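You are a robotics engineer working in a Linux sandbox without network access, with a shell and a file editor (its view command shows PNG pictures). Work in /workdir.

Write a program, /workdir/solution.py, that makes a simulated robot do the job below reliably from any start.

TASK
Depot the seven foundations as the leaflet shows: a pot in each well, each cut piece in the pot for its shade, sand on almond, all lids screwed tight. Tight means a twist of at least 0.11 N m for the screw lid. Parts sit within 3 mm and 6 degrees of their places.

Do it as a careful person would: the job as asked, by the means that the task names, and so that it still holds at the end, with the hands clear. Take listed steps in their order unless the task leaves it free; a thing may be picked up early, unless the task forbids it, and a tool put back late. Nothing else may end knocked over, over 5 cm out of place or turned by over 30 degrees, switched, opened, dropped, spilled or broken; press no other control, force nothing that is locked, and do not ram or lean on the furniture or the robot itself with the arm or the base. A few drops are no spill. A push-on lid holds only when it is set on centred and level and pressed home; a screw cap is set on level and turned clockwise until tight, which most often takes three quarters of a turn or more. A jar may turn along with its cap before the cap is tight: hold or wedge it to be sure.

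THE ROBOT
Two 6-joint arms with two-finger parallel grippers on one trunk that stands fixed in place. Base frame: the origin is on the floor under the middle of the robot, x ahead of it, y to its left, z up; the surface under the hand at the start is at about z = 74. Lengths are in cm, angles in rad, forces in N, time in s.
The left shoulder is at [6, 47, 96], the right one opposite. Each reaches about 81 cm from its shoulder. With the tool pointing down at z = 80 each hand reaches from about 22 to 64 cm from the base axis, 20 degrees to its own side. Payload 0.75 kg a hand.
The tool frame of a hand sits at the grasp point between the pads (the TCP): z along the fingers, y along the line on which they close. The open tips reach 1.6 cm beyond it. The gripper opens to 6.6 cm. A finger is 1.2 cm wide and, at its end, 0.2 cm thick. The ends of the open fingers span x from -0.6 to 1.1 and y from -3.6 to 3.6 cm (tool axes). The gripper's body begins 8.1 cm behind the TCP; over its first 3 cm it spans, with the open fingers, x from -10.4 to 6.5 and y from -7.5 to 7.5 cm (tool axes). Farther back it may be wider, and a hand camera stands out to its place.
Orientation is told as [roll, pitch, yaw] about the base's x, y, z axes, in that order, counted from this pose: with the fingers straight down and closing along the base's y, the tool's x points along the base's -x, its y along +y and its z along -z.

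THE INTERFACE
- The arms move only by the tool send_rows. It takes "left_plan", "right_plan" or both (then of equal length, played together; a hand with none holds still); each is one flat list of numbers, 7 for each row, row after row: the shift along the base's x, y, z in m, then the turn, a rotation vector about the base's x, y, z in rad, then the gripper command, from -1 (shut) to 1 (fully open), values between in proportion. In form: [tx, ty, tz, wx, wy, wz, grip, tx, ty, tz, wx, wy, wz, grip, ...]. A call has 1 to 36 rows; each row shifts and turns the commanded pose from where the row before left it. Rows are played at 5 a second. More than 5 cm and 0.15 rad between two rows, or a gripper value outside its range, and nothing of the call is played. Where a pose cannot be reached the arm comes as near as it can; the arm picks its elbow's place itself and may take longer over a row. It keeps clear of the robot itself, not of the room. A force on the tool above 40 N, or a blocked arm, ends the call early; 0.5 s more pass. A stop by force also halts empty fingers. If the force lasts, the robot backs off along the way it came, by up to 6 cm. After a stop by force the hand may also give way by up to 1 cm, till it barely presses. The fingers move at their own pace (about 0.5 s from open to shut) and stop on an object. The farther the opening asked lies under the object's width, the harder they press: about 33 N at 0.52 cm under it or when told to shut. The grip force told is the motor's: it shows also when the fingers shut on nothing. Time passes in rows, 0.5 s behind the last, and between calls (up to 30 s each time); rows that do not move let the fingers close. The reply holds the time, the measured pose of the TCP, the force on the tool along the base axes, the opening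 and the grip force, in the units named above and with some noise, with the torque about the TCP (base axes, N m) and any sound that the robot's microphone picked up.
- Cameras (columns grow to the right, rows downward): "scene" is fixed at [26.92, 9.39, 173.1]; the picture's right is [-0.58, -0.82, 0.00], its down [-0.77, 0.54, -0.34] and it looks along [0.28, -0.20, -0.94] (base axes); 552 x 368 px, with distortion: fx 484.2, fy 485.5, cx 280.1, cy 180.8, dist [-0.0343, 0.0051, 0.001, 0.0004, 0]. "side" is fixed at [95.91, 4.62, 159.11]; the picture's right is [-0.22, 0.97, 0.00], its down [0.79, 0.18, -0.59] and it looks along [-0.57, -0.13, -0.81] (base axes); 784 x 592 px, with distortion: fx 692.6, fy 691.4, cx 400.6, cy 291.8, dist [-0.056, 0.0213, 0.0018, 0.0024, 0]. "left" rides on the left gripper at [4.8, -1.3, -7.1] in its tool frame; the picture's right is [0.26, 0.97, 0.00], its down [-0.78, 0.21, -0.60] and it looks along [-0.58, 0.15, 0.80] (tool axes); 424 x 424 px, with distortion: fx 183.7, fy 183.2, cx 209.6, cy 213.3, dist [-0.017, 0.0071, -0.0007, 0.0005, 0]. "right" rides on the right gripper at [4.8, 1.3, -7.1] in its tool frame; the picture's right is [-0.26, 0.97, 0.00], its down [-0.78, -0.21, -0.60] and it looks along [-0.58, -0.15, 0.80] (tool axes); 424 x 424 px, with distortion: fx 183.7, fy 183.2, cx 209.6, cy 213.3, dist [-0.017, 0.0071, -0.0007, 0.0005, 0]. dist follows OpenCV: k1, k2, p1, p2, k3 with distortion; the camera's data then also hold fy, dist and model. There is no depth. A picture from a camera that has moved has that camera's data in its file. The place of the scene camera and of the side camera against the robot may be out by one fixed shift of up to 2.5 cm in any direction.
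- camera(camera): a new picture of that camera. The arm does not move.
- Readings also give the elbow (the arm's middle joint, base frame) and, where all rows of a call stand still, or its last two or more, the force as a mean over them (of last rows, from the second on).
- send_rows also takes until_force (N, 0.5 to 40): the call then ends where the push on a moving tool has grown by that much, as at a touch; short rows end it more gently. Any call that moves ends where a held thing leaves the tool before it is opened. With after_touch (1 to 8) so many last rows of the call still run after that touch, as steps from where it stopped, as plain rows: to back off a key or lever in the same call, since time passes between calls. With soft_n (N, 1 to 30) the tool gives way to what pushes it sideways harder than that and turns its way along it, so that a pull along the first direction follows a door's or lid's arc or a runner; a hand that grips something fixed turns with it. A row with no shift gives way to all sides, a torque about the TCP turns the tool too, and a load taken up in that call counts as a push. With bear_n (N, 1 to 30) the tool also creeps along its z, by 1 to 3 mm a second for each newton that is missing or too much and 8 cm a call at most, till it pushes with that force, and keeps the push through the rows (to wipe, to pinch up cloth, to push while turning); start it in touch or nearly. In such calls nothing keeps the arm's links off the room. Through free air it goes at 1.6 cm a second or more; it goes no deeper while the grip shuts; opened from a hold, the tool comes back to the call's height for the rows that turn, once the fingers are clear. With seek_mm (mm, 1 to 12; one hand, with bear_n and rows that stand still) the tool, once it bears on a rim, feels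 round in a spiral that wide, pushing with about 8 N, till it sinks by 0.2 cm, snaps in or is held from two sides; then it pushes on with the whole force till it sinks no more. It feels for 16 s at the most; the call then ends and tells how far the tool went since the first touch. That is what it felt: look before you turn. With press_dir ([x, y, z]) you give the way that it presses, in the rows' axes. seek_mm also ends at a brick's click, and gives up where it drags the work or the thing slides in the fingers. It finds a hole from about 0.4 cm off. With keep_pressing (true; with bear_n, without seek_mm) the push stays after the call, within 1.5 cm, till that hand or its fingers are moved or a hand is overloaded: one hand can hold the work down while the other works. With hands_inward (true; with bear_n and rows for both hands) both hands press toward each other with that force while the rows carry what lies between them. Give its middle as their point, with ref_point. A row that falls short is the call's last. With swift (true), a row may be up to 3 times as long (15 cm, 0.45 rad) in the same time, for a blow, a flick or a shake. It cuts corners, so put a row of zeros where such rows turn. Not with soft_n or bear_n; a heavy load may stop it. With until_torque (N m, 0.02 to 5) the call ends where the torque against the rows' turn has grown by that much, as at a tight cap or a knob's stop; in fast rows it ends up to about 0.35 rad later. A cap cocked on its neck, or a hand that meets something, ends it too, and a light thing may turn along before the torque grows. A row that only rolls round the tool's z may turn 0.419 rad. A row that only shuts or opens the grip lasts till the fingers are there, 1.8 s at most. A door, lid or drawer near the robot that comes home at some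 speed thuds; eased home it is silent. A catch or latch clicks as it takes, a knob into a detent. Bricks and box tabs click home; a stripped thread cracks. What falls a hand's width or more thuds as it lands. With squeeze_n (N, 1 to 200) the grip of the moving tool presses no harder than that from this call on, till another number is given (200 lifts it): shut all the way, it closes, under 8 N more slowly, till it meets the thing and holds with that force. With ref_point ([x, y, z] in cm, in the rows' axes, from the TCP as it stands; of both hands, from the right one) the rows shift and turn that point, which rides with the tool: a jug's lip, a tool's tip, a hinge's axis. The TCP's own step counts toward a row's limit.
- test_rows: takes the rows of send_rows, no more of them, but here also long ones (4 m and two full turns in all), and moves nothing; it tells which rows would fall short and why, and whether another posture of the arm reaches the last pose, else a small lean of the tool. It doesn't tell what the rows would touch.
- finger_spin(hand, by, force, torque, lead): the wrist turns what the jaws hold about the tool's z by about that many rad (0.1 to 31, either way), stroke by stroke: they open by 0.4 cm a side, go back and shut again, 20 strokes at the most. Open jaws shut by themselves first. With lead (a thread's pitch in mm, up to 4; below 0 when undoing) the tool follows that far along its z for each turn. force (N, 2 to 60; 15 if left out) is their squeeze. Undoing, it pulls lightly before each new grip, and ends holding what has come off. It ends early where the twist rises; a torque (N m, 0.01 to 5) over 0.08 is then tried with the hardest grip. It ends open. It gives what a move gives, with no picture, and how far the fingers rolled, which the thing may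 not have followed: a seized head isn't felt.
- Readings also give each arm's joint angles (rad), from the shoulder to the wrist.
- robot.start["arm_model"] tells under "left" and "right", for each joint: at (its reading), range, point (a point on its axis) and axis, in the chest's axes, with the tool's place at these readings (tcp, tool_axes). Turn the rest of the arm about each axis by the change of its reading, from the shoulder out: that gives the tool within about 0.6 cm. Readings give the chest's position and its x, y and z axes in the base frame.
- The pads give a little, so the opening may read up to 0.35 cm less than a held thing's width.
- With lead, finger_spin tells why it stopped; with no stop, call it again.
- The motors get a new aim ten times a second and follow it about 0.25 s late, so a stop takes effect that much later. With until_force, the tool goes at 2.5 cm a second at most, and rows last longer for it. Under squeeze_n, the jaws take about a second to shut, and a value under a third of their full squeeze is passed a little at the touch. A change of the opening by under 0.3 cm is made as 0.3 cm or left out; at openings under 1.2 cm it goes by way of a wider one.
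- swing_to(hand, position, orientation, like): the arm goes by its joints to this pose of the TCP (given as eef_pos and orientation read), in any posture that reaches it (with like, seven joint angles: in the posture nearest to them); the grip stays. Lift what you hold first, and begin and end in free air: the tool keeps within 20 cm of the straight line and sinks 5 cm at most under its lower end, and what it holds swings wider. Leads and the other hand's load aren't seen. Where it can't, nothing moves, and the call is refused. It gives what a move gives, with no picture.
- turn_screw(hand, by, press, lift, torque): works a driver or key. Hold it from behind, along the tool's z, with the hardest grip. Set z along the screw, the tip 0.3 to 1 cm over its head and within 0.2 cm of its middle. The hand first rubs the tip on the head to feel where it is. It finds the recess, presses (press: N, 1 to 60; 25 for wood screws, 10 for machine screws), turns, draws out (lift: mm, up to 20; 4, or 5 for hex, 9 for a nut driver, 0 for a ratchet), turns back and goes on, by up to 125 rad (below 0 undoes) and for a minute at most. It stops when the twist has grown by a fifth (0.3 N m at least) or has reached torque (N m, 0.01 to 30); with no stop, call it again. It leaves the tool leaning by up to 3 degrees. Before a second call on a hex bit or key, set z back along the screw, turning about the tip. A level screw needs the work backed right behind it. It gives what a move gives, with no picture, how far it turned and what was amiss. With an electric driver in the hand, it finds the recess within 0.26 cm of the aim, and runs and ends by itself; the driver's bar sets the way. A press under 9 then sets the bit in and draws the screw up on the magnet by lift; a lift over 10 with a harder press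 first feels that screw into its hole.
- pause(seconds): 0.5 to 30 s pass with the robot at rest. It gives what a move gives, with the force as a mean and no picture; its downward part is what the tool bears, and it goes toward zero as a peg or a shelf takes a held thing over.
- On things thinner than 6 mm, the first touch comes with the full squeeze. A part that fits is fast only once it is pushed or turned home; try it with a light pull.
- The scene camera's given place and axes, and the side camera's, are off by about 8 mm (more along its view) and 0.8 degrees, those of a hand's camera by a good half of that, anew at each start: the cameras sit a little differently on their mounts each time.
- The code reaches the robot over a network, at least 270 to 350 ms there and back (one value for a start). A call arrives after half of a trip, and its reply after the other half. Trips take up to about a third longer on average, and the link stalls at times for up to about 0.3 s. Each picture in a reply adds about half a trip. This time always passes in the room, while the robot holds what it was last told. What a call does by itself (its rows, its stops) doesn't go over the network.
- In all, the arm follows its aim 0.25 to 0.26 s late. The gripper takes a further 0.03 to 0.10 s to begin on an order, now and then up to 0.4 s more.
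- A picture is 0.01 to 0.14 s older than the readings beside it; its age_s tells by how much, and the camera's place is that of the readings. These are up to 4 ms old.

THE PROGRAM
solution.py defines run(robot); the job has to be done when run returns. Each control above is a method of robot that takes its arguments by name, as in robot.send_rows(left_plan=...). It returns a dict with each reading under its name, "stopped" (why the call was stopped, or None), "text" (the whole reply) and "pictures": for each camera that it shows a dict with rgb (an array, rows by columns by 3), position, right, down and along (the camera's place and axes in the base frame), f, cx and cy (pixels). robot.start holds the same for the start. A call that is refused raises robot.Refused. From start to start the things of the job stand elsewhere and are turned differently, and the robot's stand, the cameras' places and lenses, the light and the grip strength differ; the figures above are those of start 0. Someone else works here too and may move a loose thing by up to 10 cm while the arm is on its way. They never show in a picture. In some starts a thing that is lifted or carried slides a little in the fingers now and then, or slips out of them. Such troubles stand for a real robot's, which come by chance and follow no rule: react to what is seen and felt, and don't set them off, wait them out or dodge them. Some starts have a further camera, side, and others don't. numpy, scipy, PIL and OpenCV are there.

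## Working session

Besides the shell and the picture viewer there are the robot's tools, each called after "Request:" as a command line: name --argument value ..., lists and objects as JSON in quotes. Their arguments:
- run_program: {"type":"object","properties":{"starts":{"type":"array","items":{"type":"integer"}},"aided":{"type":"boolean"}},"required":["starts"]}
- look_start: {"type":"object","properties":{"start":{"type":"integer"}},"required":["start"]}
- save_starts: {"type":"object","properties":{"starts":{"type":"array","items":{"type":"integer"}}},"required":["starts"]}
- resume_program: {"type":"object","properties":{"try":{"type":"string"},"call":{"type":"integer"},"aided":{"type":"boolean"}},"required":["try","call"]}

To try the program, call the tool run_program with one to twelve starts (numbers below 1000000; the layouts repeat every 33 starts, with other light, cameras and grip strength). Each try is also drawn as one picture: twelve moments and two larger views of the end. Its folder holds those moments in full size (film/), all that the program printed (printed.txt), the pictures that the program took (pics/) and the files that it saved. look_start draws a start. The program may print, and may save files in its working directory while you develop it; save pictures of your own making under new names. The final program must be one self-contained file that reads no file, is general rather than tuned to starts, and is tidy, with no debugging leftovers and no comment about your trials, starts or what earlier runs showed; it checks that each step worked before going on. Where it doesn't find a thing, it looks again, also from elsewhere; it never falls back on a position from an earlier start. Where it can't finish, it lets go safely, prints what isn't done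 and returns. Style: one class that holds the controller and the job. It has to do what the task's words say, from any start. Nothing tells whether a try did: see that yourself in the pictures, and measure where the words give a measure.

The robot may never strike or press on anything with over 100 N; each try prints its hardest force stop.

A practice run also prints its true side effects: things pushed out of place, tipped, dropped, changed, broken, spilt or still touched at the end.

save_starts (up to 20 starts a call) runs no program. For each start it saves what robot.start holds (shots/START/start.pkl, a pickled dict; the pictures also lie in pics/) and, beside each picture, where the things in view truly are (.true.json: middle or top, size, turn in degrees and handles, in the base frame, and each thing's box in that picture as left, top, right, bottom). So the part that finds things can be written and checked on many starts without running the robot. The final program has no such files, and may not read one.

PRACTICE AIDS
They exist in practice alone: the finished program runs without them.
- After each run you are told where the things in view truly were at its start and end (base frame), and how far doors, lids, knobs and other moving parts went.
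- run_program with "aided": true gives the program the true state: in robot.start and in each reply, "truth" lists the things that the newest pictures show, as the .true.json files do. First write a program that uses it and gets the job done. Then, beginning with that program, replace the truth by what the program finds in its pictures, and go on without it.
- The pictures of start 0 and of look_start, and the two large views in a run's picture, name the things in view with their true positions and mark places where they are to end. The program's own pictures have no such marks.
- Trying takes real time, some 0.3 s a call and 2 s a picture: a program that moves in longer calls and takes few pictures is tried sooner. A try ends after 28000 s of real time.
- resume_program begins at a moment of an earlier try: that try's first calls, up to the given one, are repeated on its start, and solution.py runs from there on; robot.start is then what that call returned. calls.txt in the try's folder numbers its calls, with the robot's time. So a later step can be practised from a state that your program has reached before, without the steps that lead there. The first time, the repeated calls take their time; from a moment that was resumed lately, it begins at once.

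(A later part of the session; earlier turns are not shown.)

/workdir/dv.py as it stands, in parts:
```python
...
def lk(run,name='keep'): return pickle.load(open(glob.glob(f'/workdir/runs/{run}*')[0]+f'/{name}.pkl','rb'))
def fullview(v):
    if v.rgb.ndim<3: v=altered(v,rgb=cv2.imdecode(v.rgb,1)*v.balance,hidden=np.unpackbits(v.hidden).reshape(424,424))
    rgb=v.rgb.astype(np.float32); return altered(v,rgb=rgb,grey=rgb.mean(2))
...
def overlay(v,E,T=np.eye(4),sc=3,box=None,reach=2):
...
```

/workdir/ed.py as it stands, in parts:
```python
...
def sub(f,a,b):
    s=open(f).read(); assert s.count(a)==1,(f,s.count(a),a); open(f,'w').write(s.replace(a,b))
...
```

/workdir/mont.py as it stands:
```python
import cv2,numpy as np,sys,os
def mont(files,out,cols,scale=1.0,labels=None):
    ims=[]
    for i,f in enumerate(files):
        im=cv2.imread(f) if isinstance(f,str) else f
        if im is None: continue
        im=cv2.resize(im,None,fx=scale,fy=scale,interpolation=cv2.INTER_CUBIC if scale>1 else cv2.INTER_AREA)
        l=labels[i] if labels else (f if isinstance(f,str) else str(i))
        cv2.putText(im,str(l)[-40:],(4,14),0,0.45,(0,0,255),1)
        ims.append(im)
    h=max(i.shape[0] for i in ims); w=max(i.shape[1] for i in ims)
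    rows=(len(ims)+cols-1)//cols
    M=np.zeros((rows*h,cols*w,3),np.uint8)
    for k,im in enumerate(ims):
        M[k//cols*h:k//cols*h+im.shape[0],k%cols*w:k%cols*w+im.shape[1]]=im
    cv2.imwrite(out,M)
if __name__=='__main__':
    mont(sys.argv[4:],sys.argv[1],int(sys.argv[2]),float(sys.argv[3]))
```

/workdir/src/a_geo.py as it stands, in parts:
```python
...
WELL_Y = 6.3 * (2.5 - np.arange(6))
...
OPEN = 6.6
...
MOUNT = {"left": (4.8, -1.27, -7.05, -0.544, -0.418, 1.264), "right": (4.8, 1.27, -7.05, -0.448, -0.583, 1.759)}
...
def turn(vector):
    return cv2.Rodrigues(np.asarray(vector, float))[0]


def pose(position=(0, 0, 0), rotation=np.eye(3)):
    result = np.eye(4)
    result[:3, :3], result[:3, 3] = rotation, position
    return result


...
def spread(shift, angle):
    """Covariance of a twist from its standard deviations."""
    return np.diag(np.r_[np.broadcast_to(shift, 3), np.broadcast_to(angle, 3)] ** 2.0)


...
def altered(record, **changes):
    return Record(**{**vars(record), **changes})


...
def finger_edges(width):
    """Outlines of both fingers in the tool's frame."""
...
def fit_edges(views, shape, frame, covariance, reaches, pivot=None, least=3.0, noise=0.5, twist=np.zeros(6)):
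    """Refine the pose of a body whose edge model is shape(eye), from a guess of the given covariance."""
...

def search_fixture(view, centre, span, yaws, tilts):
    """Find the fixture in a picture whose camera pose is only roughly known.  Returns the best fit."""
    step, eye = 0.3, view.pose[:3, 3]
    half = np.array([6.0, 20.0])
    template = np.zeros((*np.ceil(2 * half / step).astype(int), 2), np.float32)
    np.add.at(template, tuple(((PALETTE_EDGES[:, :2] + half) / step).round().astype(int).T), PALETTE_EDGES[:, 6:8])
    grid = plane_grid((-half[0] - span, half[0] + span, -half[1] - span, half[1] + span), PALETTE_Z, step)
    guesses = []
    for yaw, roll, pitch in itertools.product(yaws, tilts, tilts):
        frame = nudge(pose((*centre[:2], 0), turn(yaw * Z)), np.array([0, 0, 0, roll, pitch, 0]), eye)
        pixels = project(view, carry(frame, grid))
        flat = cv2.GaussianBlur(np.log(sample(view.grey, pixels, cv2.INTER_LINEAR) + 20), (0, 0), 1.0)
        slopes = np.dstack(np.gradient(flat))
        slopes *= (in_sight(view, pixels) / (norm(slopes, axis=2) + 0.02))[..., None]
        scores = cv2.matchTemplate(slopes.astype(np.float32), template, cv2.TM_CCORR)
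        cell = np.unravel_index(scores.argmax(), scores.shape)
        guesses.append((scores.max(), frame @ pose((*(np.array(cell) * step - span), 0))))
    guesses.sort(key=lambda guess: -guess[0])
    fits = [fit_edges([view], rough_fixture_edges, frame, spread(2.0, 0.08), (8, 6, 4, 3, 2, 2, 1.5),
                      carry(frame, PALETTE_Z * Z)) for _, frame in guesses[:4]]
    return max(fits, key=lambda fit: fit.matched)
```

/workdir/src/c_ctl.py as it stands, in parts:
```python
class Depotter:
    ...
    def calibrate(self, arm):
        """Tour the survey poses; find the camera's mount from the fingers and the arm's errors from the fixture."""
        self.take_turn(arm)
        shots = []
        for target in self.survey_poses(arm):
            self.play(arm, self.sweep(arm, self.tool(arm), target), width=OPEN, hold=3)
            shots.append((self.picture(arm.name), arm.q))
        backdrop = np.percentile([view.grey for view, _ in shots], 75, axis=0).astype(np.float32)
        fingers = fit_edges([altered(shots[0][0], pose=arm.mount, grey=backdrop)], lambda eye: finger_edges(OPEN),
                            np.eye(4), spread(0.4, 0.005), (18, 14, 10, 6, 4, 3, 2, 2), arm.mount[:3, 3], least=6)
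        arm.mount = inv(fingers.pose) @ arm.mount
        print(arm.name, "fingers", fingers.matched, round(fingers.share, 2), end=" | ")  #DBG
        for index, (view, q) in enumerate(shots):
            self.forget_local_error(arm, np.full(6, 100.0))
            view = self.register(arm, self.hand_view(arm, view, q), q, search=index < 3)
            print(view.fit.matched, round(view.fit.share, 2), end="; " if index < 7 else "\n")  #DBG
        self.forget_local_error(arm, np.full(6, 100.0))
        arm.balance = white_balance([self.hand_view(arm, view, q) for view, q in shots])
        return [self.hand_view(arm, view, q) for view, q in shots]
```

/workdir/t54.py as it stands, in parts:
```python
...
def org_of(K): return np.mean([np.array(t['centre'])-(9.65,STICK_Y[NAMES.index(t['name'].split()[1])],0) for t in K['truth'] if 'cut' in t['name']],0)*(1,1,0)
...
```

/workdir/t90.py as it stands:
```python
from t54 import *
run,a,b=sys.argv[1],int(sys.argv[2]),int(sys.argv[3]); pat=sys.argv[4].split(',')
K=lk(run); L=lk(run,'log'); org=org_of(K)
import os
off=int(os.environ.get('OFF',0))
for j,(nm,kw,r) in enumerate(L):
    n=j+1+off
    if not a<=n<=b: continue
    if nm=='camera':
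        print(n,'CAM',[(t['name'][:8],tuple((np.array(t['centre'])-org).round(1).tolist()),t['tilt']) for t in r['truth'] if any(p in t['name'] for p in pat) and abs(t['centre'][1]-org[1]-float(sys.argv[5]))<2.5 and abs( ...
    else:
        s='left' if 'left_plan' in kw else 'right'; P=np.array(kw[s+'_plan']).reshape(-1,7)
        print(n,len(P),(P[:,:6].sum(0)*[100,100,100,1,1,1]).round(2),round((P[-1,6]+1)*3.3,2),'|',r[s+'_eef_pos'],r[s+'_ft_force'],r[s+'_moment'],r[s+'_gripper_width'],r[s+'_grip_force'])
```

```bash
cd /workdir && cat t54.py; cat dv.py; cat > t91.py <<'E'
from t54 import *
import glob,re,os
for d in sorted(sum((glob.glob('runs/%s*'%r) for r in sys.argv[1:]),[])):
    run=os.path.basename(d)
    try: K=lk(run); org=org_of(K)
    except Exception as e: continue
    N=K['notes']
    for i,x in enumerate(N):
        if x[0]!='hover': continue
        top=x[1].extra; w=int(np.argmin(abs(WELL_Y-top[1,3]))); nxt=[y for y in N[i+1:i+4] if y[0]=='rest']; op=[y for y in N[i+1:i+3] if y[0]=='open']
        if not nxt: continue
        def st(tr):
            c=org[:2]+(0,WELL_Y[w]); g=lambda p:[np.array(t['centre'])-org-(0,WELL_Y[w],0) for t in tr if p in t['name'] and norm(np.array(t['centre'][:2])-c)<2]
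            return g('pot'),g('lid'),g('piece')
        a,b=st(x[1].truth),st(nxt[0][1].truth)
        f=lambda v:' '.join('%3d'%k for k in np.round(v*10)) if v is not None else '   ?   '
        ok=lambda s:all(len(k) for k in s)
        if not(ok(a) and ok(b)): print(run[:12],w,'?'); continue
        est=(x[3]-top)[:3,3]; lg=(op[0][3]-x[3])[:3,3]
        print(run[:12],w,x[1].arm[0],'est',(est*10).round(1),'potest',((top[:2,3]-(0,WELL_Y[w]))*10).round(1),'pot',f(a[0][0][:2]),'lid-pot',f((a[1][0]-a[0][0])-(0,0,1.75)),'lg',(lg*10).round(1),'| dpot',f((b[0][0]-a[0][0])[:2]),'dpc',f((b[2][-1]-a[2][-1])[:2]), 'n',x[4])
E
python t91.py 029 032 | sed 's/  */ /g' | cut -c1-170
```

```text
from dv import *
# per well: piece offset from its pot (mm) after drop / before lid / after open / at the end, with lid hover data
def org_of(K): return np.mean([np.array(t['centre'])-(9.65,STICK_Y[NAMES.index(t['name'].split()[1])],0) for t in K['truth'] if 'cut' in t['name']],0)*(1,1,0)
def state(tr,org,i):
    c=org[:2]+(0,WELL_Y[i]); pot=[t for t in tr if 'pot' in t['name'] and norm(np.array(t['centre'][:2])-c)<2.5]
    out=[]
    for nm in [NAMES[i]]+['sand']*int(i==5):
        pc=[t for t in tr if nm in t['name']]
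        out.append((np.array(pc[0]['centre'][:2])-pot[0]['centre'][:2],pc[0]['tilt'],pc[0]['yaw'],pot[0]['tilt']) if pot and pc else None)
    return out
fmt=lambda S:'/'.join('-' if s is None else f"{s[0][0]*10:.0f},{s[0][1]*10:.0f}"+(f"t{s[1]}" if s[1] else '')+(f"P{s[3]}" if s[3] else '') for s in S)
if __name__=='__main__':
  for d in sorted(glob.glob(f'runs/{sys.argv[1]}*')):
    run=d.split('/')[1]; K=lk(run); org=org_of(K); N=K['notes']; print('##',run)
    for j,(l,v,k,T,n) in enumerate(N):
        if l!='hover': continue
        top=v.extra; i=np.abs(WELL_Y-top[1,3]).argmin(); tw=twist_between(top,T)
        o=N[j+1]; r=N[j+2]; e=(v.pose[:3,3]-top[:3,3])*(1,1,0); u=e/norm(e); w=np.cross(Z,u); uv=lambda t:np.array([t[:3]@u,t[:3]@w,t[2]])*10
        print(i,v.arm[0],round(np.degrees(np.arccos(-v.tool[2,2]))),n,'hov',uv(tw).round(1),'open',uv(twist_between(top,o[3])).round(1),'rest',uv(twist_between(top,r[3])).round(1),'|',fmt(state(N[j-1][1].truth,org,i)),fmt(state(v.truth,org,i)),fmt(state(o[1].truth,org,i)),fmt(state(r[1].truth,org,i)))
import pickle,time,sys,glob
exec(open('/workdir/src/a_geo.py').read())
for _f in sorted(glob.glob('/workdir/src/[bcd]_*.py')): _src=globals().get('_src','')+open(_f).read()
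exec(_src)
from mont import mont
from tr import truth
np.set_printoptions(precision=2,suppress=True,linewidth=220)
def lk(run,name='keep'): return pickle.load(open(glob.glob(f'/workdir/runs/{run}*')[0]+f'/{name}.pkl','rb'))
def fullview(v):
    if v.rgb.ndim<3: v=altered(v,rgb=cv2.imdecode(v.rgb,1)*v.balance,hidden=np.unpackbits(v.hidden).reshape(424,424))
    rgb=v.rgb.astype(np.float32); return altered(v,rgb=rgb,grey=rgb.mean(2))
def crop(v,P,half=3.0,size=420,gain=1.0,marks=()):
    uv=project(v,np.array(P,float)); w=v.focal[0]*half/((P-v.pose[:3,3])@v.pose[:3,2]); sc=size/2/w
    M=np.array([[sc,0,size/2-uv[0]*sc],[0,sc,size/2-uv[1]*sc]]); im=cv2.warpAffine(v.rgb.astype(np.float32),M,(size,size),flags=cv2.INTER_CUBIC)
    if gain!=1: im=(im-np.median(im.reshape(-1,3),0))*gain+110
    im=np.clip(im,0,255).astype(np.uint8)
    for Q,col in marks:
        for u in (project(v,Q) if Q.shape[-1]==3 else Q): cv2.circle(im,tuple((M@np.r_[u,1]).round().astype(int).tolist()),1,col,-1)
    return im[...,::-1].copy()
def overlay(v,E,T=np.eye(4),sc=3,box=None,reach=2):
    im=cv2.resize(np.clip(v.rgb,0,255).astype(np.uint8),None,fx=sc,fy=sc,interpolation=cv2.INTER_CUBIC)
    pts,pix,nr,seen=edge_pixels(v,T,E); off,ok=find_steps(v.grey,pix,nr,reach,3)
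    for u,n,o,k in zip(pix,nr,off,ok):
        a=tuple(((u+.5)*sc-.5).round().astype(int).tolist())
        cv2.circle(im,a,1,(0,255,0) if k else (255,0,0),-1)
        if k: cv2.line(im,a,tuple(((u+n*o*6+.5)*sc-.5).round().astype(int).tolist()),(255,0,255),1)
    if box: im=im[box[1]*sc:box[3]*sc,box[0]*sc:box[2]*sc]
    return im[...,::-1].copy()
NAMES=['cocoa','chestnut','amber','toffee','honey','almond','sand']
def survey(s,run='012'):
    K=pickle.load(open(f'/workdir/runs/{run}_start{s}/keep.pkl','rb')); T=K['truth']
    org=np.mean([np.array(t['centre'])-(9.6,STICK_Y[NAMES.index(t['name'].split()[1])],0) for t in T if 'cut' in t['name']],0)*(1,1,0)
    for t in T: t['p']=np.array(t.get('centre',t.get('top')))-org
    K['org']=org; K['views']=[fullview(v) for v in K['left']+K['right']]
    return K
029_start104 0 ?
029_start104 1 ?
029_start104 2 ?
029_start104 3 r est [-0.2 -0.2 -0.5] potest [ 0.3 -0. ] pot 1 1 lid-pot 0 0 -2 lg [0.3 1.3 0.9] | dpot 0 0 dpc 0 1 n 1084
029_start104 4 r est [ 0.2 -0.3 -0.9] potest [0.3 0.5] pot 2 1 lid-pot 0 0 -2 lg [ 0.1 0.3 -0. ] | dpot 0 0 dpc 0 0 n 1183
029_start104 5 r est [ 0. -0.1 -0.6] potest [0.4 0.2] pot 1 1 lid-pot 0 1 0 lg [-0.1 -0.1 0. ] | dpot 0 0 dpc 0 0 n 1242
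029_start108 1 ?
029_start108 2 ?
029_start108 3 ?
029_start108 4 r est [ 0.1 -0. -0.6] potest [0.4 0.4] pot 0 0 lid-pot 1 0 -1 lg [ 0.6 -0.3 -0.1] | dpot 0 0 dpc 0 0 n 861
029_start108 5 r est [ 0.1 0.1 -0.5] potest [-0.1 0.1] pot 0 1 lid-pot 0 1 -1 lg [ 0.1 0. -0. ] | dpot 0 0 dpc 0 0 n 934
029_start110 0 ?
029_start110 1 r est [ 0.2 -0.1 -0.6] potest [0.1 0.1] pot 1 0 lid-pot 0 0 -1 lg [0.1 0.8 0.3] | dpot 0 0 dpc 0 0 n 537
029_start110 2 ?
029_start110 3 r est [ 0. 0.1 -0.9] potest [0.5 0. ] pot 1 0 lid-pot 0 1 -2 lg [-0.3 -0.2 -0.2] | dpot 0 1 dpc 0 0 n 843
029_start110 4 ?
029_start110 5 r est [-0.1 -0.2 -0.6] potest [0.6 0.3] pot 1 1 lid-pot 0 -1 -1 lg [0.5 0. 0.5] | dpot 0 0 dpc 0 0 n 994
029_start113 0 ?
029_start113 1 ?
029_start113 2 ?
029_start113 3 r est [-0.3 -0. -0.6] potest [ 0.3 -0. ] pot 1 0 lid-pot 0 1 -1 lg [ 0.1 -0.3 0.1] | dpot 0 0 dpc 0 0 n 792
029_start113 4 r est [-0.1 0. -0.8] potest [ 0.2 -0.1] pot 1 -1 lid-pot 0 1 -1 lg [-0.1 -0.2 -0.2] | dpot 0 1 dpc -1 1 n 870
029_start113 5 r est [-0.1 -0. -0.6] potest [0.4 0.3] pot 1 -1 lid-pot 0 1 0 lg [-1. 0.3 0.4] | dpot 0 0 dpc 1 1 n 942
032_start115 0 ?
032_start115 1 r est [ 0. -0.5 -0.3] potest [-0.4 -0.7] pot 0 1 lid-pot -1 -1 -1 lg [-0.7 -0.5 -0.3] | dpot 0 0 dpc -1 0 n 586
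032_start115 1 r est [-0.4 0.2 -0.7] potest [0.6 0.2] pot 0 0 lid-pot 0 1 -1 lg [ 0.9 -0.1 0.5] | dpot 0 0 dpc 0 1 n 738
032_start115 2 ?
032_start115 3 r est [-0.3 -0.3 -0.5] potest [0.7 0.1] pot 1 1 lid-pot -1 -1 0 lg [-0.3 0.6 0. ] | dpot 0 0 dpc 0 0 n 1038
032_start115 4 r est [ 0.5 0.2 -0.4] potest [0.6 0.1] pot 1 1 lid-pot 0 0 0 lg [ 0.7 -0.1 -0.3] | dpot 0 0 dpc 0 0 n 1130
032_start115 5 ?
032_start118 0 l est [-0.3 -0.2 -0.4] potest [0.2 0. ] pot 0 1 lid-pot 0 -1 0 lg [-0.9 0.2 -0.4] | dpot 0 0 dpc -1 0 n 432
032_start118 1 ?
032_start118 2 r est [-0.1 -0.4 -0.3] potest [-0. 0.2] pot 0 1 lid-pot 0 0 -1 lg [ 0.2 -0.3 -0. ] | dpot 0 0 dpc 0 0 n 645
032_start118 3 r est [ 0.3 -0.3 -1. ] potest [-0.2 -0.2] pot 0 0 lid-pot 0 0 -1 lg [-1.6 0.6 -0.2] | dpot 0 0 dpc 0 0 n 780
032_start118 4 ?
032_start118 5 ?
032_start118 5 ?
032_start121 1 ?
032_start121 2 ?
032_start121 3 r est [ 0. -0. -0.5] potest [-0.2 -0.8] pot 0 0 lid-pot 0 -1 -1 lg [-0.1 -0.5 -0.1] | dpot 0 -1 dpc 0 0 n 683
032_start121 4 r est [ 0.2 0.2 -1. ] potest [ 0. -0.9] pot 0 1 lid-pot 0 -1 -2 lg [-0.6 -0.6 -0.4] | dpot 0 -1 dpc 0 0 n 782
032_start121 5 r est [ 0. 0.2 -0.4] potest [ 0.3 -0.6] pot 0 -1 lid-pot 0 0 -3 lg [-0.1 -0.5 0.1] | dpot 0 0 dpc -1 1 n 859
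032_start121 5 r est [ 0.4 0.2 -0.4] potest [0. 0.6] pot 1 1 lid-pot 0 1 -1 lg [ 0. -0. -0.2] | dpot 0 0 dpc 0 0 n 928
032_start121 5 ?
032_start131 1 ?
032_start131 2 ?
032_start131 3 r est [-0. 0.3 -0.4] potest [0.4 0.3] pot 0 0 lid-pot 0 0 -1 lg [-1. -1.2 -0.8] | dpot 0 0 dpc 0 0 n 791
032_start131 4 r est [-0.5 -0.1 -1.2] potest [-0.5 -0.1] pot -1 -1 lid-pot 0 0 -1 lg [ 0.9 0.6 -0.1] | dpot 1 0 dpc 0 0 n 893
032_start131 5 r est [-0.2 -0.1 -2.1] potest [0.4 0.7] pot 0 1 lid-pot 0 0 -1 lg [-0.6 0. -0.1] | dpot 0 0 dpc 0 0 n 972
032_start141 0 ?
032_start141 0 ?
032_start141 1 ?
032_start141 2 ?
032_start141 2 ?
032_start141 2 ?
032_start141 3 r est [-0.5 -0.2 -1.7] potest [0.5 0.3] pot 0 -2 lid-pot 0 1 0 lg [-0.1 0.6 0.2] | dpot 0 4 dpc -3 1 n 1178
```

```bash
cd /workdir && for s in 115 118 141 131; do echo "## $s"; grep "^   piece\|hover\|let go\|^   rest\|REDO\|screwed\|checkpoint pieces" runs/032_start$s*/out.txt | awk '/checkpoint pieces/{f=1} {if(f || /piece/) print}' | sed 's/piece .* piece [0-9.]* /pc /; s/ -*0\.[0-9]* *-*0\.[0-9]* *-*0\.[0-9]* *\] \([a-z0-9]\)/] \1/; s/  */ /g' | cut -c1-90 | head -${N:-42}; done
```

```text
## 115
 pc [] pot 0.66 [ 0.05 -0.02 -0.02] TRUE 3,-1
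 pc [] pot 0.68 [-0.03 0.07 -0.02] TRUE 1,-1
 pc [-0.19 0.23 -0.01] pot 0.64 [-0.03 0.06 -0.04] TRUE -2,2
 pc [-0.03 0.08 -0. ] pot 0.68 [ 0.07 -0.04 -0.01] TRUE -1,1
 pc [0.13 0.03 0.01] pot 0.7 [ 0.02 -0.05 0.01] TRUE 1,0
 pc [-0.02 -0.07 0. ] pot 0.68 [-0.04 -0.07 0.01] TRUE 0,-1
 pc [-0. -0.01 0. ] pot 0.6 [ 0.01 0.02 -0.01] TRUE 0,0
 pc [-0.02 0.03 0. ] pot 0.67 [ 0.07 0.01 -0.01] TRUE -1,0
 pc [] pot 0.7 [0.06 0.01 0.01] TRUE -1,0
 pc [-0.05 0.06 -0. ] pot 0.69 [ 0.02 0.01 -0.01] TRUE 0,0
 pc [-0.18 -0.11 -0. ] pot 0.56 [ 0.03 0.02 -0. ] TRUE 0,0/-1,-2
 pc [-0.01 -0.06 -0. ] pot 0.53 [ 0.05 0.06 -0. ] TRUE 1,1/0,-1
== checkpoint pieces 445
 hover [ 0.01 0.03 -0.04 ] tries 22 call 484
 let go [-0.05 0.04 -0.04 ] 4.4 0.1
 rest 1.78 [ 0.02 -0.03 -0.56 -0.02 -0.01] TRUE -1,1
 screwed 1.26 -0.05 True TRUE 0,0 call 554
 hover [ 0. -0.05 -0.03] tries 18 call 585
 let go [-0.07 -0.05 -0.03] 4.4 0.0
 rest 1.77 [ 0.07 0.18 -0.55 0.02 0. ] TRUE -1,-2
REDO [-0.11 -0.31]
 let go [-0.07 -0.11 -0.08] 4.4 0.1
 pc [-0.18 -0.18 0.01] pot 0.53 [0.05 0.02 0. ] TRUE -2,-2
 pc [0.12 0.1 0.01] pot 0.55 [0.04 0.01 0.02] TRUE 1,1
 pc [0.1 0.09 0.01] pot 0.55 [-0.03 -0.04 0.01] TRUE 1,1
 pc [-0.06 -0.12 0.01] pot 0.51 [-0.02 -0.04 0.01] TRUE -1,-1
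 pc [-0.06 -0.09 0.01] pot 0.5 [ 0.06 0.02 -0. ] TRUE -1,-1
 hover [-0.04 0.02 -0.07 ] tries 30 call 737
 let go [ 0.09 -0.01 0.05] 4.4 0.0
 rest 1.77 [-0.08 0.02 -0.54 0.03 -0. ] TRUE -1,0
 screwed 1.51 -0.02 True TRUE -1,0 call 843
 hover [-0.02 0.03 -0.06] tries 27 call 883
 let go [-0.01 0.01 0.01 ] 4.4 0.1
 rest 1.84 [ 0.01 0. -0.35 -0.01 0.02] TRUE -1,-3t14
 screwed 1.46 -0.02 True TRUE 0,3 call 1015
 hover [-0.03 -0.03 -0.05] tries 11 call 1037
 let go [-0.03 0.06 0. ] 4.4 0.0
 rest 1.83 [ 0.03 0.01 -0.59 0.02 -0. ] TRUE -1,0
 screwed 1.5 -0.03 True TRUE -1,0 call 1099
 hover [ 0.05 0.02 -0.04 ] tries 18 call 1129
 let go [ 0.07 -0.01 -0.03] 4.4 0.1
 rest 1.84 [ 0. -0.02 -0.55 -0. 0.02] TRUE 0,0
## 118
 pc [-0.03 0.06 -0.01] pot 0.71 [ 0.02 0. -0.03] TRUE 0,0
 pc [] pot 0.67 [-0.03 -0.03 0. ] TRUE 0,0
 pc [-0.1 0.02 0. ] pot 0.51 [-0. 0.02 0.02] TRUE -1,0
 pc [] pot 0.54 [-0.02 -0.02 0.03] TRUE -1,0
 pc [-0.07 -0.02 0. ] pot 0.57 [ 0.01 -0. 0.01] TRUE -1,-1
 pc [-0.12 0.02 -0. ] pot 0.54 [ 0.05 0.08 -0.01] TRUE -1,1
 pc [] pot 0.54 [ 0.03 0.07 -0.01] TRUE 0,1
 pc [-0.21 -0.01 -0. ] pot 0.53 [ 0.03 0.06 -0.03] TRUE 0,1/-2,0
== checkpoint pieces 399
 hover [-0.03 -0.02 -0.04] tries 10 call 431
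 let go [-0.09 0.02 -0.04 ] 4.41 0.1
 rest 1.77 [ 0.03 -0.01 -0.56 0.01 -0.02] TRUE -1,0
 screwed 1.48 -0.12 True TRUE -1,0 call 497
 hover [-0. 0.01 -0.06 ] tries 28 call 538
 let go [ 0.04 -0.09 0. ] 4.41 0.1
 rest 1.62 [-0.02 -0. -0.47 0.01 -0. ] TRUE 0,0
 screwed 1.38 -0.04 True TRUE 1,0 call 612
 hover [-0.01 -0.04 -0.03] tries 20 call 644
 let go [ 0.02 -0.03 -0. ] 4.41 0.1
 rest 1.54 [-0. 0.01 -0.43 -0.01 0. ] TRUE -1,1
 screwed 1.43 -0.02 True TRUE -2,1 call 751
 hover [ 0.03 -0.03 -0.1 ] tries 17 call 779
 let go [-0.16 0.06 -0.02 ] 4.39 0.1
 rest 1.71 [-0.03 0.02 -0.68 -0.01 -0. ] TRUE -1,0
 screwed 1.56 -0.14 True TRUE 0,0 call 856
 hover [ 0.01 -0.01 -0.03] tries 14 call 882
 let go [ 0.12 0.01 0.02] 4.39 0.0
 rest 1.66 [ 0.01 -0.01 -0.66 0.01 -0.02] TRUE -1,0
 screwed 1.5 -0.15 True TRUE -1,0 call 932
 hover [-0.03 -0.04 -0.04] tries 17 call 960
 let go [ 0.03 0.08 -0.03 ] 4.39 0.0
 rest 1.69 [-0.01 -0.02 -0.6 0. -0. ] TRUE 0,1/-2,0
REDO [-0.22 -0.03]
 let go [-0.02 0. -0.25 ] 4.41 0.1
 pc [-0.21 -0.04 0.01] pot 0.61 [ 0.02 0.03 -0.02] TRUE -1,1/-3,0
 hover [ 0.04 0.03 -0.03 ] tries 18 call 1012
 let go [-0.01 0. -0.01] 4.39 0.1
 rest 1.75 [-0.02 -0.07 -0.63 0.01 -0.02] TRUE -1,1/-3,0
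 screwed 1.51 -0.22 True TRUE 0,1/-2,0 call 1056
## 141
 pc [-0.02 0.13 -0. ] pot 0.68 [-0.01 -0.03 -0.02] TRUE 0,1
 pc [0.05 0.06 0. ] pot 0.64 [ 0.07 -0.05 -0.01] TRUE 0,0
 pc [0.05 0.01 0. ] pot 0.62 [ 0.01 -0.02 -0.01] TRUE 1,0
 pc [-0.07 -0.07 0. ] pot 0.6 [0.07 0.02 0. ] TRUE -1,-1
 pc [-0.08 -0.13 0.01] pot 0.69 [0.05 0.02 0.03] TRUE -1,-1
 pc [0.1 0.06 0.01] pot 0.67 [0.05 0.03 0.02] TRUE 0,1
 pc [-0. -0.06 0. ] pot 0.71 [ 0.02 -0.05 -0. ] TRUE 0,0
 pc [-0.05 0.15 -0. ] pot 0.46 [-0.01 -0.02 -0.01] TRUE -1,0
 pc [-0.05 0. -0. ] pot 0.67 [ 0.09 -0.02 0.01] TRUE -1,-1
 pc [-0.18 0.03 0.01] pot 0.65 [ 0.09 -0. 0.02] TRUE -1,0/-2,0
 pc [0.04 0.1 0.01] pot 0.63 [0.1 0.03 0.03] TRUE 1,1/1,1
 pc [0.08 0.15 0. ] pot 0.64 [0. 0. 0.01] TRUE 2,1/1,1
 pc [-0.05 0.03 0.01] pot 0.64 [ 0. -0.01 -0. ] TRUE 1,0/0,0
== checkpoint pieces 548
 hover [ 0.03 -0.02 -0.07 ] tries 17 call 579
 let go [-0.1 0.02 -0.07 ] 4.39 0.1
 rest 1.8 [-0.01 0.13 -0.55 -0. 0. ] TRUE 0,-2
REDO [ 0.08 -0.25]
 let go [-0. 0.05 -0.08 ] 4.39 0.1
 pc [] pot 0.66 [ 0.01 0.04 -0.03] TRUE 1,-3
 pc [-0.03 -0.06 -0.01] pot 0.68 [-0.04 0.09 -0.03] TRUE 0,-1
 hover [-0.05 0.03 -0.07 ] tries 23 call 668
 let go [-0.05 -0.01 -0. ] 4.39 0.0
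 rest 1.77 [ 0.06 0.02 -0.57 -0. -0. ] TRUE -1,-1
 screwed 1.47 -0.16 True TRUE -2,-1 call 718
 hover [ 0.01 -0.01 -0.12 ] tries 13 call 743
 let go [ 0.02 -0.02 0.01 ] 4.39 0.1
 rest 1.79 [-0.02 0.05 -0.59 0.01 -0. ] TRUE 1,-1
 screwed 1.4 -0.08 True TRUE 0,0 call 810
 hover [-0.05 0.01 -0.06] tries 10 call 832
 let go [-0.05 0.01 -0. ] 4.39 0.1
 rest 1.81 [ 0.03 0.13 -0.46 0.01 -0.01] TRUE -3,-3
REDO [-0.32 -0.26]
 hover [ 0.34 0.3 1.32 ] tries 0 call 868
 hover [ 0.37 0.25 1.19 ] tries 0 call 873
 hover [ 0.49 0.24 1.09 ] tries 0 call 878
 let go [-0. -0.06 -0.09] 4.43 0.0
 hover [ 0.39 0.38 1.25 ] tries 0 call 898
 hover [ 0.41 0.29 1.12 ] tries 0 call 903
 hover [ 0.35 0.19 1.08 ] tries 0 call 908
 let go [ 0.06 0.06 -0.08 ] 4.43 0.0
 hover [ 0.26 0.36 1.08 ] tries 0 call 932
## 131
 pc [0.08 0.02 0. ] pot 0.57 [0.03 0.04 0.01] TRUE 1,0
 pc [] pot 0.58 [-0.05 -0.04 -0. ] TRUE 0,0
 pc [] pot 0.62 [ 0.04 0.03 -0. ] TRUE 0,0
 pc [-0.37 -0.04 -0. ] pot 0.56 [ 0.05 0.06 -0. ] TRUE -4,0
 pc [] pot 0.55 [ 0.06 0.08 -0. ] TRUE 1,1
 pc [] pot 0.49 [-0.05 0.01 0. ] TRUE 0,1
 pc [] pot 0.53 [-0.04 0. 0. ] TRUE 1,1
 pc [-0.15 -0.06 -0. ] pot 0.53 [-0.05 -0.01 -0. ] TRUE -2,0
 pc [-0.28 -0.13 0. ] pot 0.48 [ 0.05 0.03 -0. ] TRUE -2,-1
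 pc [] pot 0.5 [0.05 0.07 0. ] TRUE 0,0
 pc [] pot 0.49 [0.04 0.07 0. ] TRUE 0,0/0,1
== checkpoint pieces 499
 hover [-0.02 0.05 -0.07] tries 35 call 546
 let go [-0.05 0.01 -0.03 ] 4.39 0.1
 rest 1.68 [-0. 0.04 -0.62 -0. 0.01] TRUE 1,0
 screwed 1.48 -0.1 True TRUE 0,1 call 637
 hover [ 0.02 -0.04 -0.04 ] tries 33 call 681
 let go [-0. 0.06 0.01 ] 4.39 0.2
 rest 1.59 [ 0.03 -0.02 -0.46 0. 0. ] TRUE 0,0
 screwed 1.51 -0.19 True TRUE 1,0 call 757
 hover [-0. 0.03 -0.04] tries 22 call 790
 let go [-0.1 -0.12 -0.08] 4.39 0.1
 rest 1.65 [-0.03 -0.03 -0.49 0. 0. ] TRUE 0,0
 screwed 1.54 -0.14 True TRUE 0,0 call 849
 hover [-0.05 -0.01 -0.12] tries 29 call 892
 let go [ 0.09 0.06 -0.01 ] 4.39 0.1
 rest 1.71 [ 0.02 -0.05 -0.61 0. -0.02] TRUE -2,0
 screwed 1.44 -0.12 True TRUE -2,-1 call 944
 hover [-0.02 -0.01 -0.21 ] tries 17 call 971
 let go [-0.06 0. -0.01 ] 4.39 0.0
 rest 1.64 [ 0. -0.06 -0.64 0. 0. ] TRUE 1,1/1,1
 screwed 1.43 -0.15 True TRUE 0,0/0,1 call 1043
```

```bash
cd /workdir && cat > t92.py <<'E'
from t54 import *
import os
for d in sorted(sum((glob.glob('runs/%s*'%r) for r in sys.argv[1:]),[])):
    run=os.path.basename(d)
    try: L=lk(run,'log')
    except: continue
    M=[(j+1,kw,r) for j,(nm,kw,r) in enumerate(L) if nm=='send_rows']
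    for (n0,k0,r0),(n,kw,r),(n2,k2,r2) in zip(M,M[1:],M[2:]):
        s='left' if 'left_plan' in kw else 'right'; P=np.array(kw[s+'_plan']).reshape(-1,7); T=P[:,:6].sum(0)
        if T[5]>0.15 and abs(T[3])+abs(T[4])<0.15 and P[-1,6]==-1 and norm(T[:3])<0.02 and s+'_plan' in k0 and r0[s+'_gripper_width']>3:
            R=lambda r:Rotation.from_euler('xyz',r[s+'_orientation'])
            print(run,n,s[0],'cmd',T[5].round(2),'got',(R(r)*R(r0).inv()).as_rotvec()[2].round(2),'dz',round(r[s+'_eef_pos'][2]-r0[s+'_eef_pos'][2],2),r[s+'_ft_force'],r[s+'_moment'],r[s+'_grip_force'],'| next',r2[s+'_moment'][2])
E
python t92.py 031 032; cat e21.py
```

```text
031_start104 18 r cmd 0.2 got 0.15 dz 0.01 [8.2, 9.2, -5.1] [-0.17, 0.07, -0.38] 22.5 | next -0.01
031_start104 23 r cmd 0.2 got 0.2 dz -0.01 [5.2, 4.0, -1.9] [0.03, -0.08, 0.04] 23.0 | next 0.01
031_start104 28 r cmd 0.3 got 0.3 dz 0.01 [4.1, 3.7, -3.2] [0.15, -0.11, 0.02] 22.6 | next 0.02
031_start104 33 r cmd 0.3 got 0.3 dz 0.06 [7.1, 7.0, -2.3] [-0.11, 0.11, 0.0] 22.9 | next 0.0
032_start115 599 r cmd 0.59 got 0.59 dz 0.53 [-8.9, -7.6, 1.7] [0.05, -0.16, -0.05] 25.1 | next -0.03
032_start118 971 r cmd 0.6 got 0.58 dz 0.29 [4.7, 3.5, -3.4] [0.01, 0.11, -0.04] 23.1 | next 0.0
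032_start121 870 r cmd 0.6 got 0.6 dz 0.53 [0.5, 1.2, -4.1] [0.11, -0.12, -0.06] 23.8 | next -0.03
032_start121 937 r cmd 0.6 got 0.56 dz 0.06 [11.2, 3.7, -5.9] [-0.07, 0.11, -0.33] 23.7 | next -0.01
032_start141 596 l cmd 0.6 got 0.56 dz 0.16 [-0.8, 1.1, -6.4] [-0.16, -0.14, -0.3] 25.1 | next -0.03
032_start141 845 r cmd 0.59 got 0.57 dz 0.07 [-6.9, -7.4, 0.1] [0.02, -0.16, -0.33] 24.4 | next -0.05


TAIL = 30
def main(robot, keep):
    d = restore(robot); robot.n = 856; arm = d.right; d.read(arm, robot.start); d.lose_aim(arm); d.active = arm
    well = d.wells[2]; d.things = [t for t in d.things if t.kind is not LID or t.pose[1, 3] < -22]
    well.lid = lid = Record(kind=LID, loose=False, pose=shifted(well.pose, (POT_HEIGHT - LID_START) * Z)); d.things.append(lid)
    d.move(arm, shifted(d.tool(arm), 2 * Z), hold=2); d.look(arm)
    plan = d.stroke_plan(well)
    def grip(yaw, height=0.0):
        return shifted(lid.pose, height * Z) @ grip_pose(LID, plan.facing + yaw, plan.lean)
    def show(label):
        v = d.hand_view(arm); d.note('x', v, LID, d.held_pose(arm))
        pot = [t for t in robot.truth if 'pot' in t['name'] and abs(t['centre'][1] + 7.3) < 2]
        print(label, (d.held_pose(arm) - lid.pose)[:3, 3], [(t['centre'], t['tilt'], t['yaw']) for t in pot], d.offsets(well), arm.reply['right_moment'], arm.width)
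    d.travel(arm, grip(-plan.half, 1.6), width=LID.width + 1.2)
    d.find_lid(arm, lid.pose)
    d.move(arm, grip(-plan.half), hold=2); d.settle(arm, grip(-plan.half), 0.06, 0.12, 0.02)
    print(d.close(arm, LID))
    arm.hold = inv(d.tool(arm)) @ lid.pose; arm.hold[1, 3] -= middle_of(LID, arm.hold)[1]
    def at(yaw, h): return d.joints(arm, shifted(lid.pose, h * Z) @ pose(rotation=turn(yaw * Z)) @ inv(arm.hold))
    last = 0
    for yaw in (0.0, 0.2, 0.4, 0.7, 1.0, 1.4, 1.8):
        d.play(arm, [at(a, 0.0) for a in np.linspace(last, yaw, 4)[1:]], hold=1, free=False); last = yaw; show('turned %.1f' % yaw)
        d.play(arm, [at(yaw, h) for h in (0.15, 0.3, 0.45)], hold=2, free=False); show('   up')
        pot = [t for t in robot.truth if 'pot' in t['name'] and abs(t['centre'][1] + 7.3) < 2]
        if pot and pot[0]['centre'][2] < 76.45 and (d.held_pose(arm) - lid.pose)[2, 3] > 0.25: break
        d.play(arm, [at(yaw, h) for h in (0.3, 0.15, 0.0)], hold=1, free=False)
    d.play(arm, [at(last, h) for h in np.linspace(0.5, 2.5, 8)], hold=2, free=False); show('end')
```

```bash
cd /workdir && head -8 runs/032_start127/out.txt | cut -c1-170; grep -h "fingers" runs/0[23]*/out.txt | sed 's/|.*//' | awk '{print $3,$4}' | sort | uniq -c | sort -k3n | head -8; cat > t93.py <<'E'
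from dv import *
K=lk('032_start127'); V=[fullview(x[1]) for x in K['notes'] if x[0]=='survey']
R=V[8:]; b=np.percentile([v.grey for v in R],75,axis=0).astype(np.float32)
m=pose(MOUNT['right'][:3],turn(MOUNT['right'][3:]))
v=altered(R[0],pose=m,grey=b,rgb=np.dstack([b]*3),hidden=0*R[0].hidden)
f=fit_edges([v],lambda e:finger_edges(OPEN),np.eye(4),spread(0.4,0.005),(18,14,10,6,4,3,2,2),m[:3,3],least=6)
print(f.matched,f.share,f.twist)
cv2.imwrite('v/a.png',np.hstack([overlay(v,finger_edges(OPEN),np.eye(4),2),overlay(v,finger_edges(OPEN),f.pose,2)]))
E
python t93.py
```

```text
left fingers 111 0.99 | 250 0.88; 296 0.86; 324 0.87; 301 0.82; 131 0.86; 72 0.96; 137 0.85; 250 0.87
right fingers 61 0.54 | 303 0.99; 284 0.99; 361 0.95; 345 0.9; 145 0.81; 32 0.48; 158 0.84; 292 0.94
found pot [-6.4 33.9 74.1] 0 1.14 0.74
found pot [-10.4   0.6  74.7] 0 1.15 0.72
found pot [-17.9  22.4  74.1] 0 1.1 0.68
found pot [-17.1   4.2  74.4] 12 1.09 0.65
found pot [13.5 28.4 74.5] 18 1.03 0.41
found pot [-15.7  29.4  74. ] 0 0.76 0.57
      1 61 0.54
      2 108 0.96
      4 109 0.97
      7 110 0.98
     21 111 0.99
     25 112 1.0
57 0.5089285714285714 [-0.27 -0.25  1.19  0.    0.   -0.01]
```

View /workdir/v/a.png

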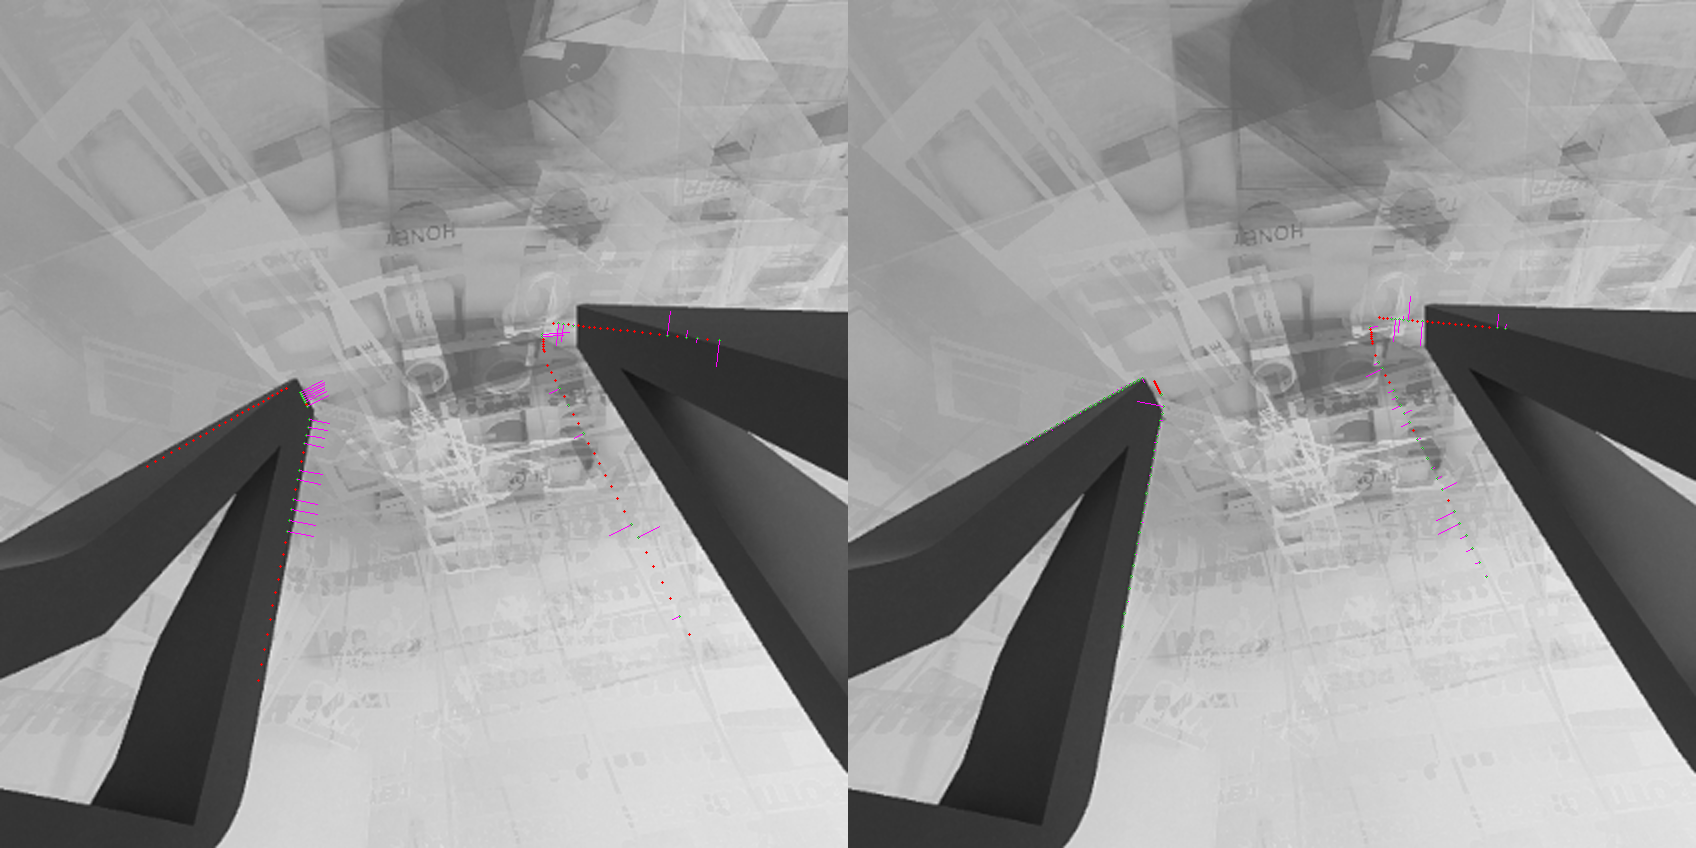

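```bash
cd /workdir && cp -r src src_bak5 && cat ed.py && python - <<'E'
from ed import *
sub(C,'''        backdrop = np.percentile([view.grey for view, _ in shots], 75, axis=0).astype(np.float32)
        fingers = fit_edges([altered(shots[0][0], pose=arm.mount, grey=backdrop)], lambda eye: finger_edges(OPEN),
                            np.eye(4), spread(0.4, 0.005), (18, 14, 10, 6, 4, 3, 2, 2), arm.mount[:3, 3], least=6)
        arm.mount = inv(fingers.pose) @ arm.mount
''','''        fingers = find_fingers([view for view, _ in shots], arm.mount)
        arm.mount = inv(fingers.pose) @ arm.mount
''')
sub(A,'''def search_fixture(view, centre''','''def find_fingers(views, mount):
    """Fit the open fingers, which stay in place while the backdrop changes from view to view."""
    backdrop = np.percentile([view.grey for view in views], 75, axis=0).astype(np.float32)
    fits = [fit_edges([altered(views[0], pose=mount, grey=backdrop)], lambda eye: finger_edges(OPEN), np.eye(4),
                      spread(0.4, 0.005), (18, 14, 10, 6, 4, 3, 2, 2), mount[:3, 3], least=6, twist=np.r_[shift, 0, 0, 0])
            for shift in itertools.product((0, 0.6, -0.6), (0, 0.6, -0.6), (0, 0.8, -0.8))]
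    return max(fits, key=lambda fit: fit.matched)


def search_fixture(view, centre''')
E
cat > t93.py <<'E'
from dv import *
import os
for d in sorted(glob.glob('runs/032*')+glob.glob('runs/029*')):
  K=lk(os.path.basename(d)); V=[fullview(x[1]) for x in K['notes'] if x[0]=='survey']
  for nm,R in (('left',V[:8]),('right',V[8:])):
    m=pose(MOUNT[nm][:3],turn(MOUNT[nm][3:])); t=time.time()
    f=find_fingers([altered(v,hidden=0*v.hidden) for v in R],m); print(d[-3:],nm,f.matched,f.twist,round(time.time()-t,1),end=' ' if nm=='left' else '\n')
E
python t93.py
```

```text
A,B,C,D=('src/a_geo.py','src/b_obj.py','src/c_ctl.py','src/d_job.py')
def sub(f,a,b):
    s=open(f).read(); assert s.count(a)==1,(f,s.count(a),a); open(f,'w').write(s.replace(a,b))
def between(f,a,b,new):
    s=open(f).read(); i=s.index(a); j=s.index(b,i+1) if b else len(s); open(f,'w').write(s[:i]+new+s[j:])
104 left 111 [ 0.43 -0.25 -0.49 -0.    0.01 -0.01] 0.3 104 right 112 [ 0.7  -0.21  0.12  0.    0.   -0.  ] 0.3
108 left 110 [ 0.69  0.57 -0.17 -0.    0.01 -0.01] 0.3 108 right 112 [ 0.14 -0.1   0.24 -0.    0.   -0.  ] 0.3
110 left 111 [ 0.28 -0.45 -0.08  0.01 -0.    0.  ] 0.3 110 right 112 [ 0.55 -0.1  -0.45  0.    0.   -0.  ] 0.3
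113 left 111 [ 0.35  0.1  -0.71 -0.   -0.    0.  ] 0.3 113 right 112 [-0.4  -0.1   0.47 -0.    0.    0.  ] 0.3
115 left 112 [ 0.95 -0.   -0.72  0.    0.   -0.  ] 0.3 115 right 112 [ 0.8   0.01 -0.89  0.    0.    0.  ] 0.3
118 left 112 [-0.39 -0.28  0.83  0.01 -0.   -0.  ] 0.3 118 right 112 [-0.6  -0.25  0.83 -0.01  0.    0.  ] 0.3
121 left 111 [ 0.49  0.   -0.14  0.01 -0.    0.01] 0.3 121 right 109 [ 0.64  0.33 -0.01  0.    0.    0.01] 0.3
127 left 112 [ 0.09  0.    0.18  0.01 -0.    0.  ] 0.3 127 right 110 [ 0.54  0.52 -0.84  0.    0.01 -0.01] 0.3
131 left 112 [ 0.48  0.19  0.3   0.01 -0.01 -0.  ] 0.3 131 right 112 [ 0.08 -0.05 -0.14  0.   -0.01 -0.01] 0.3
141 left 110 [ 0.07 -0.03 -0.06  0.01 -0.    0.  ] 0.3 141 right 112 [-0.04  0.15  0.15  0.    0.01  0.  ] 0.3
```

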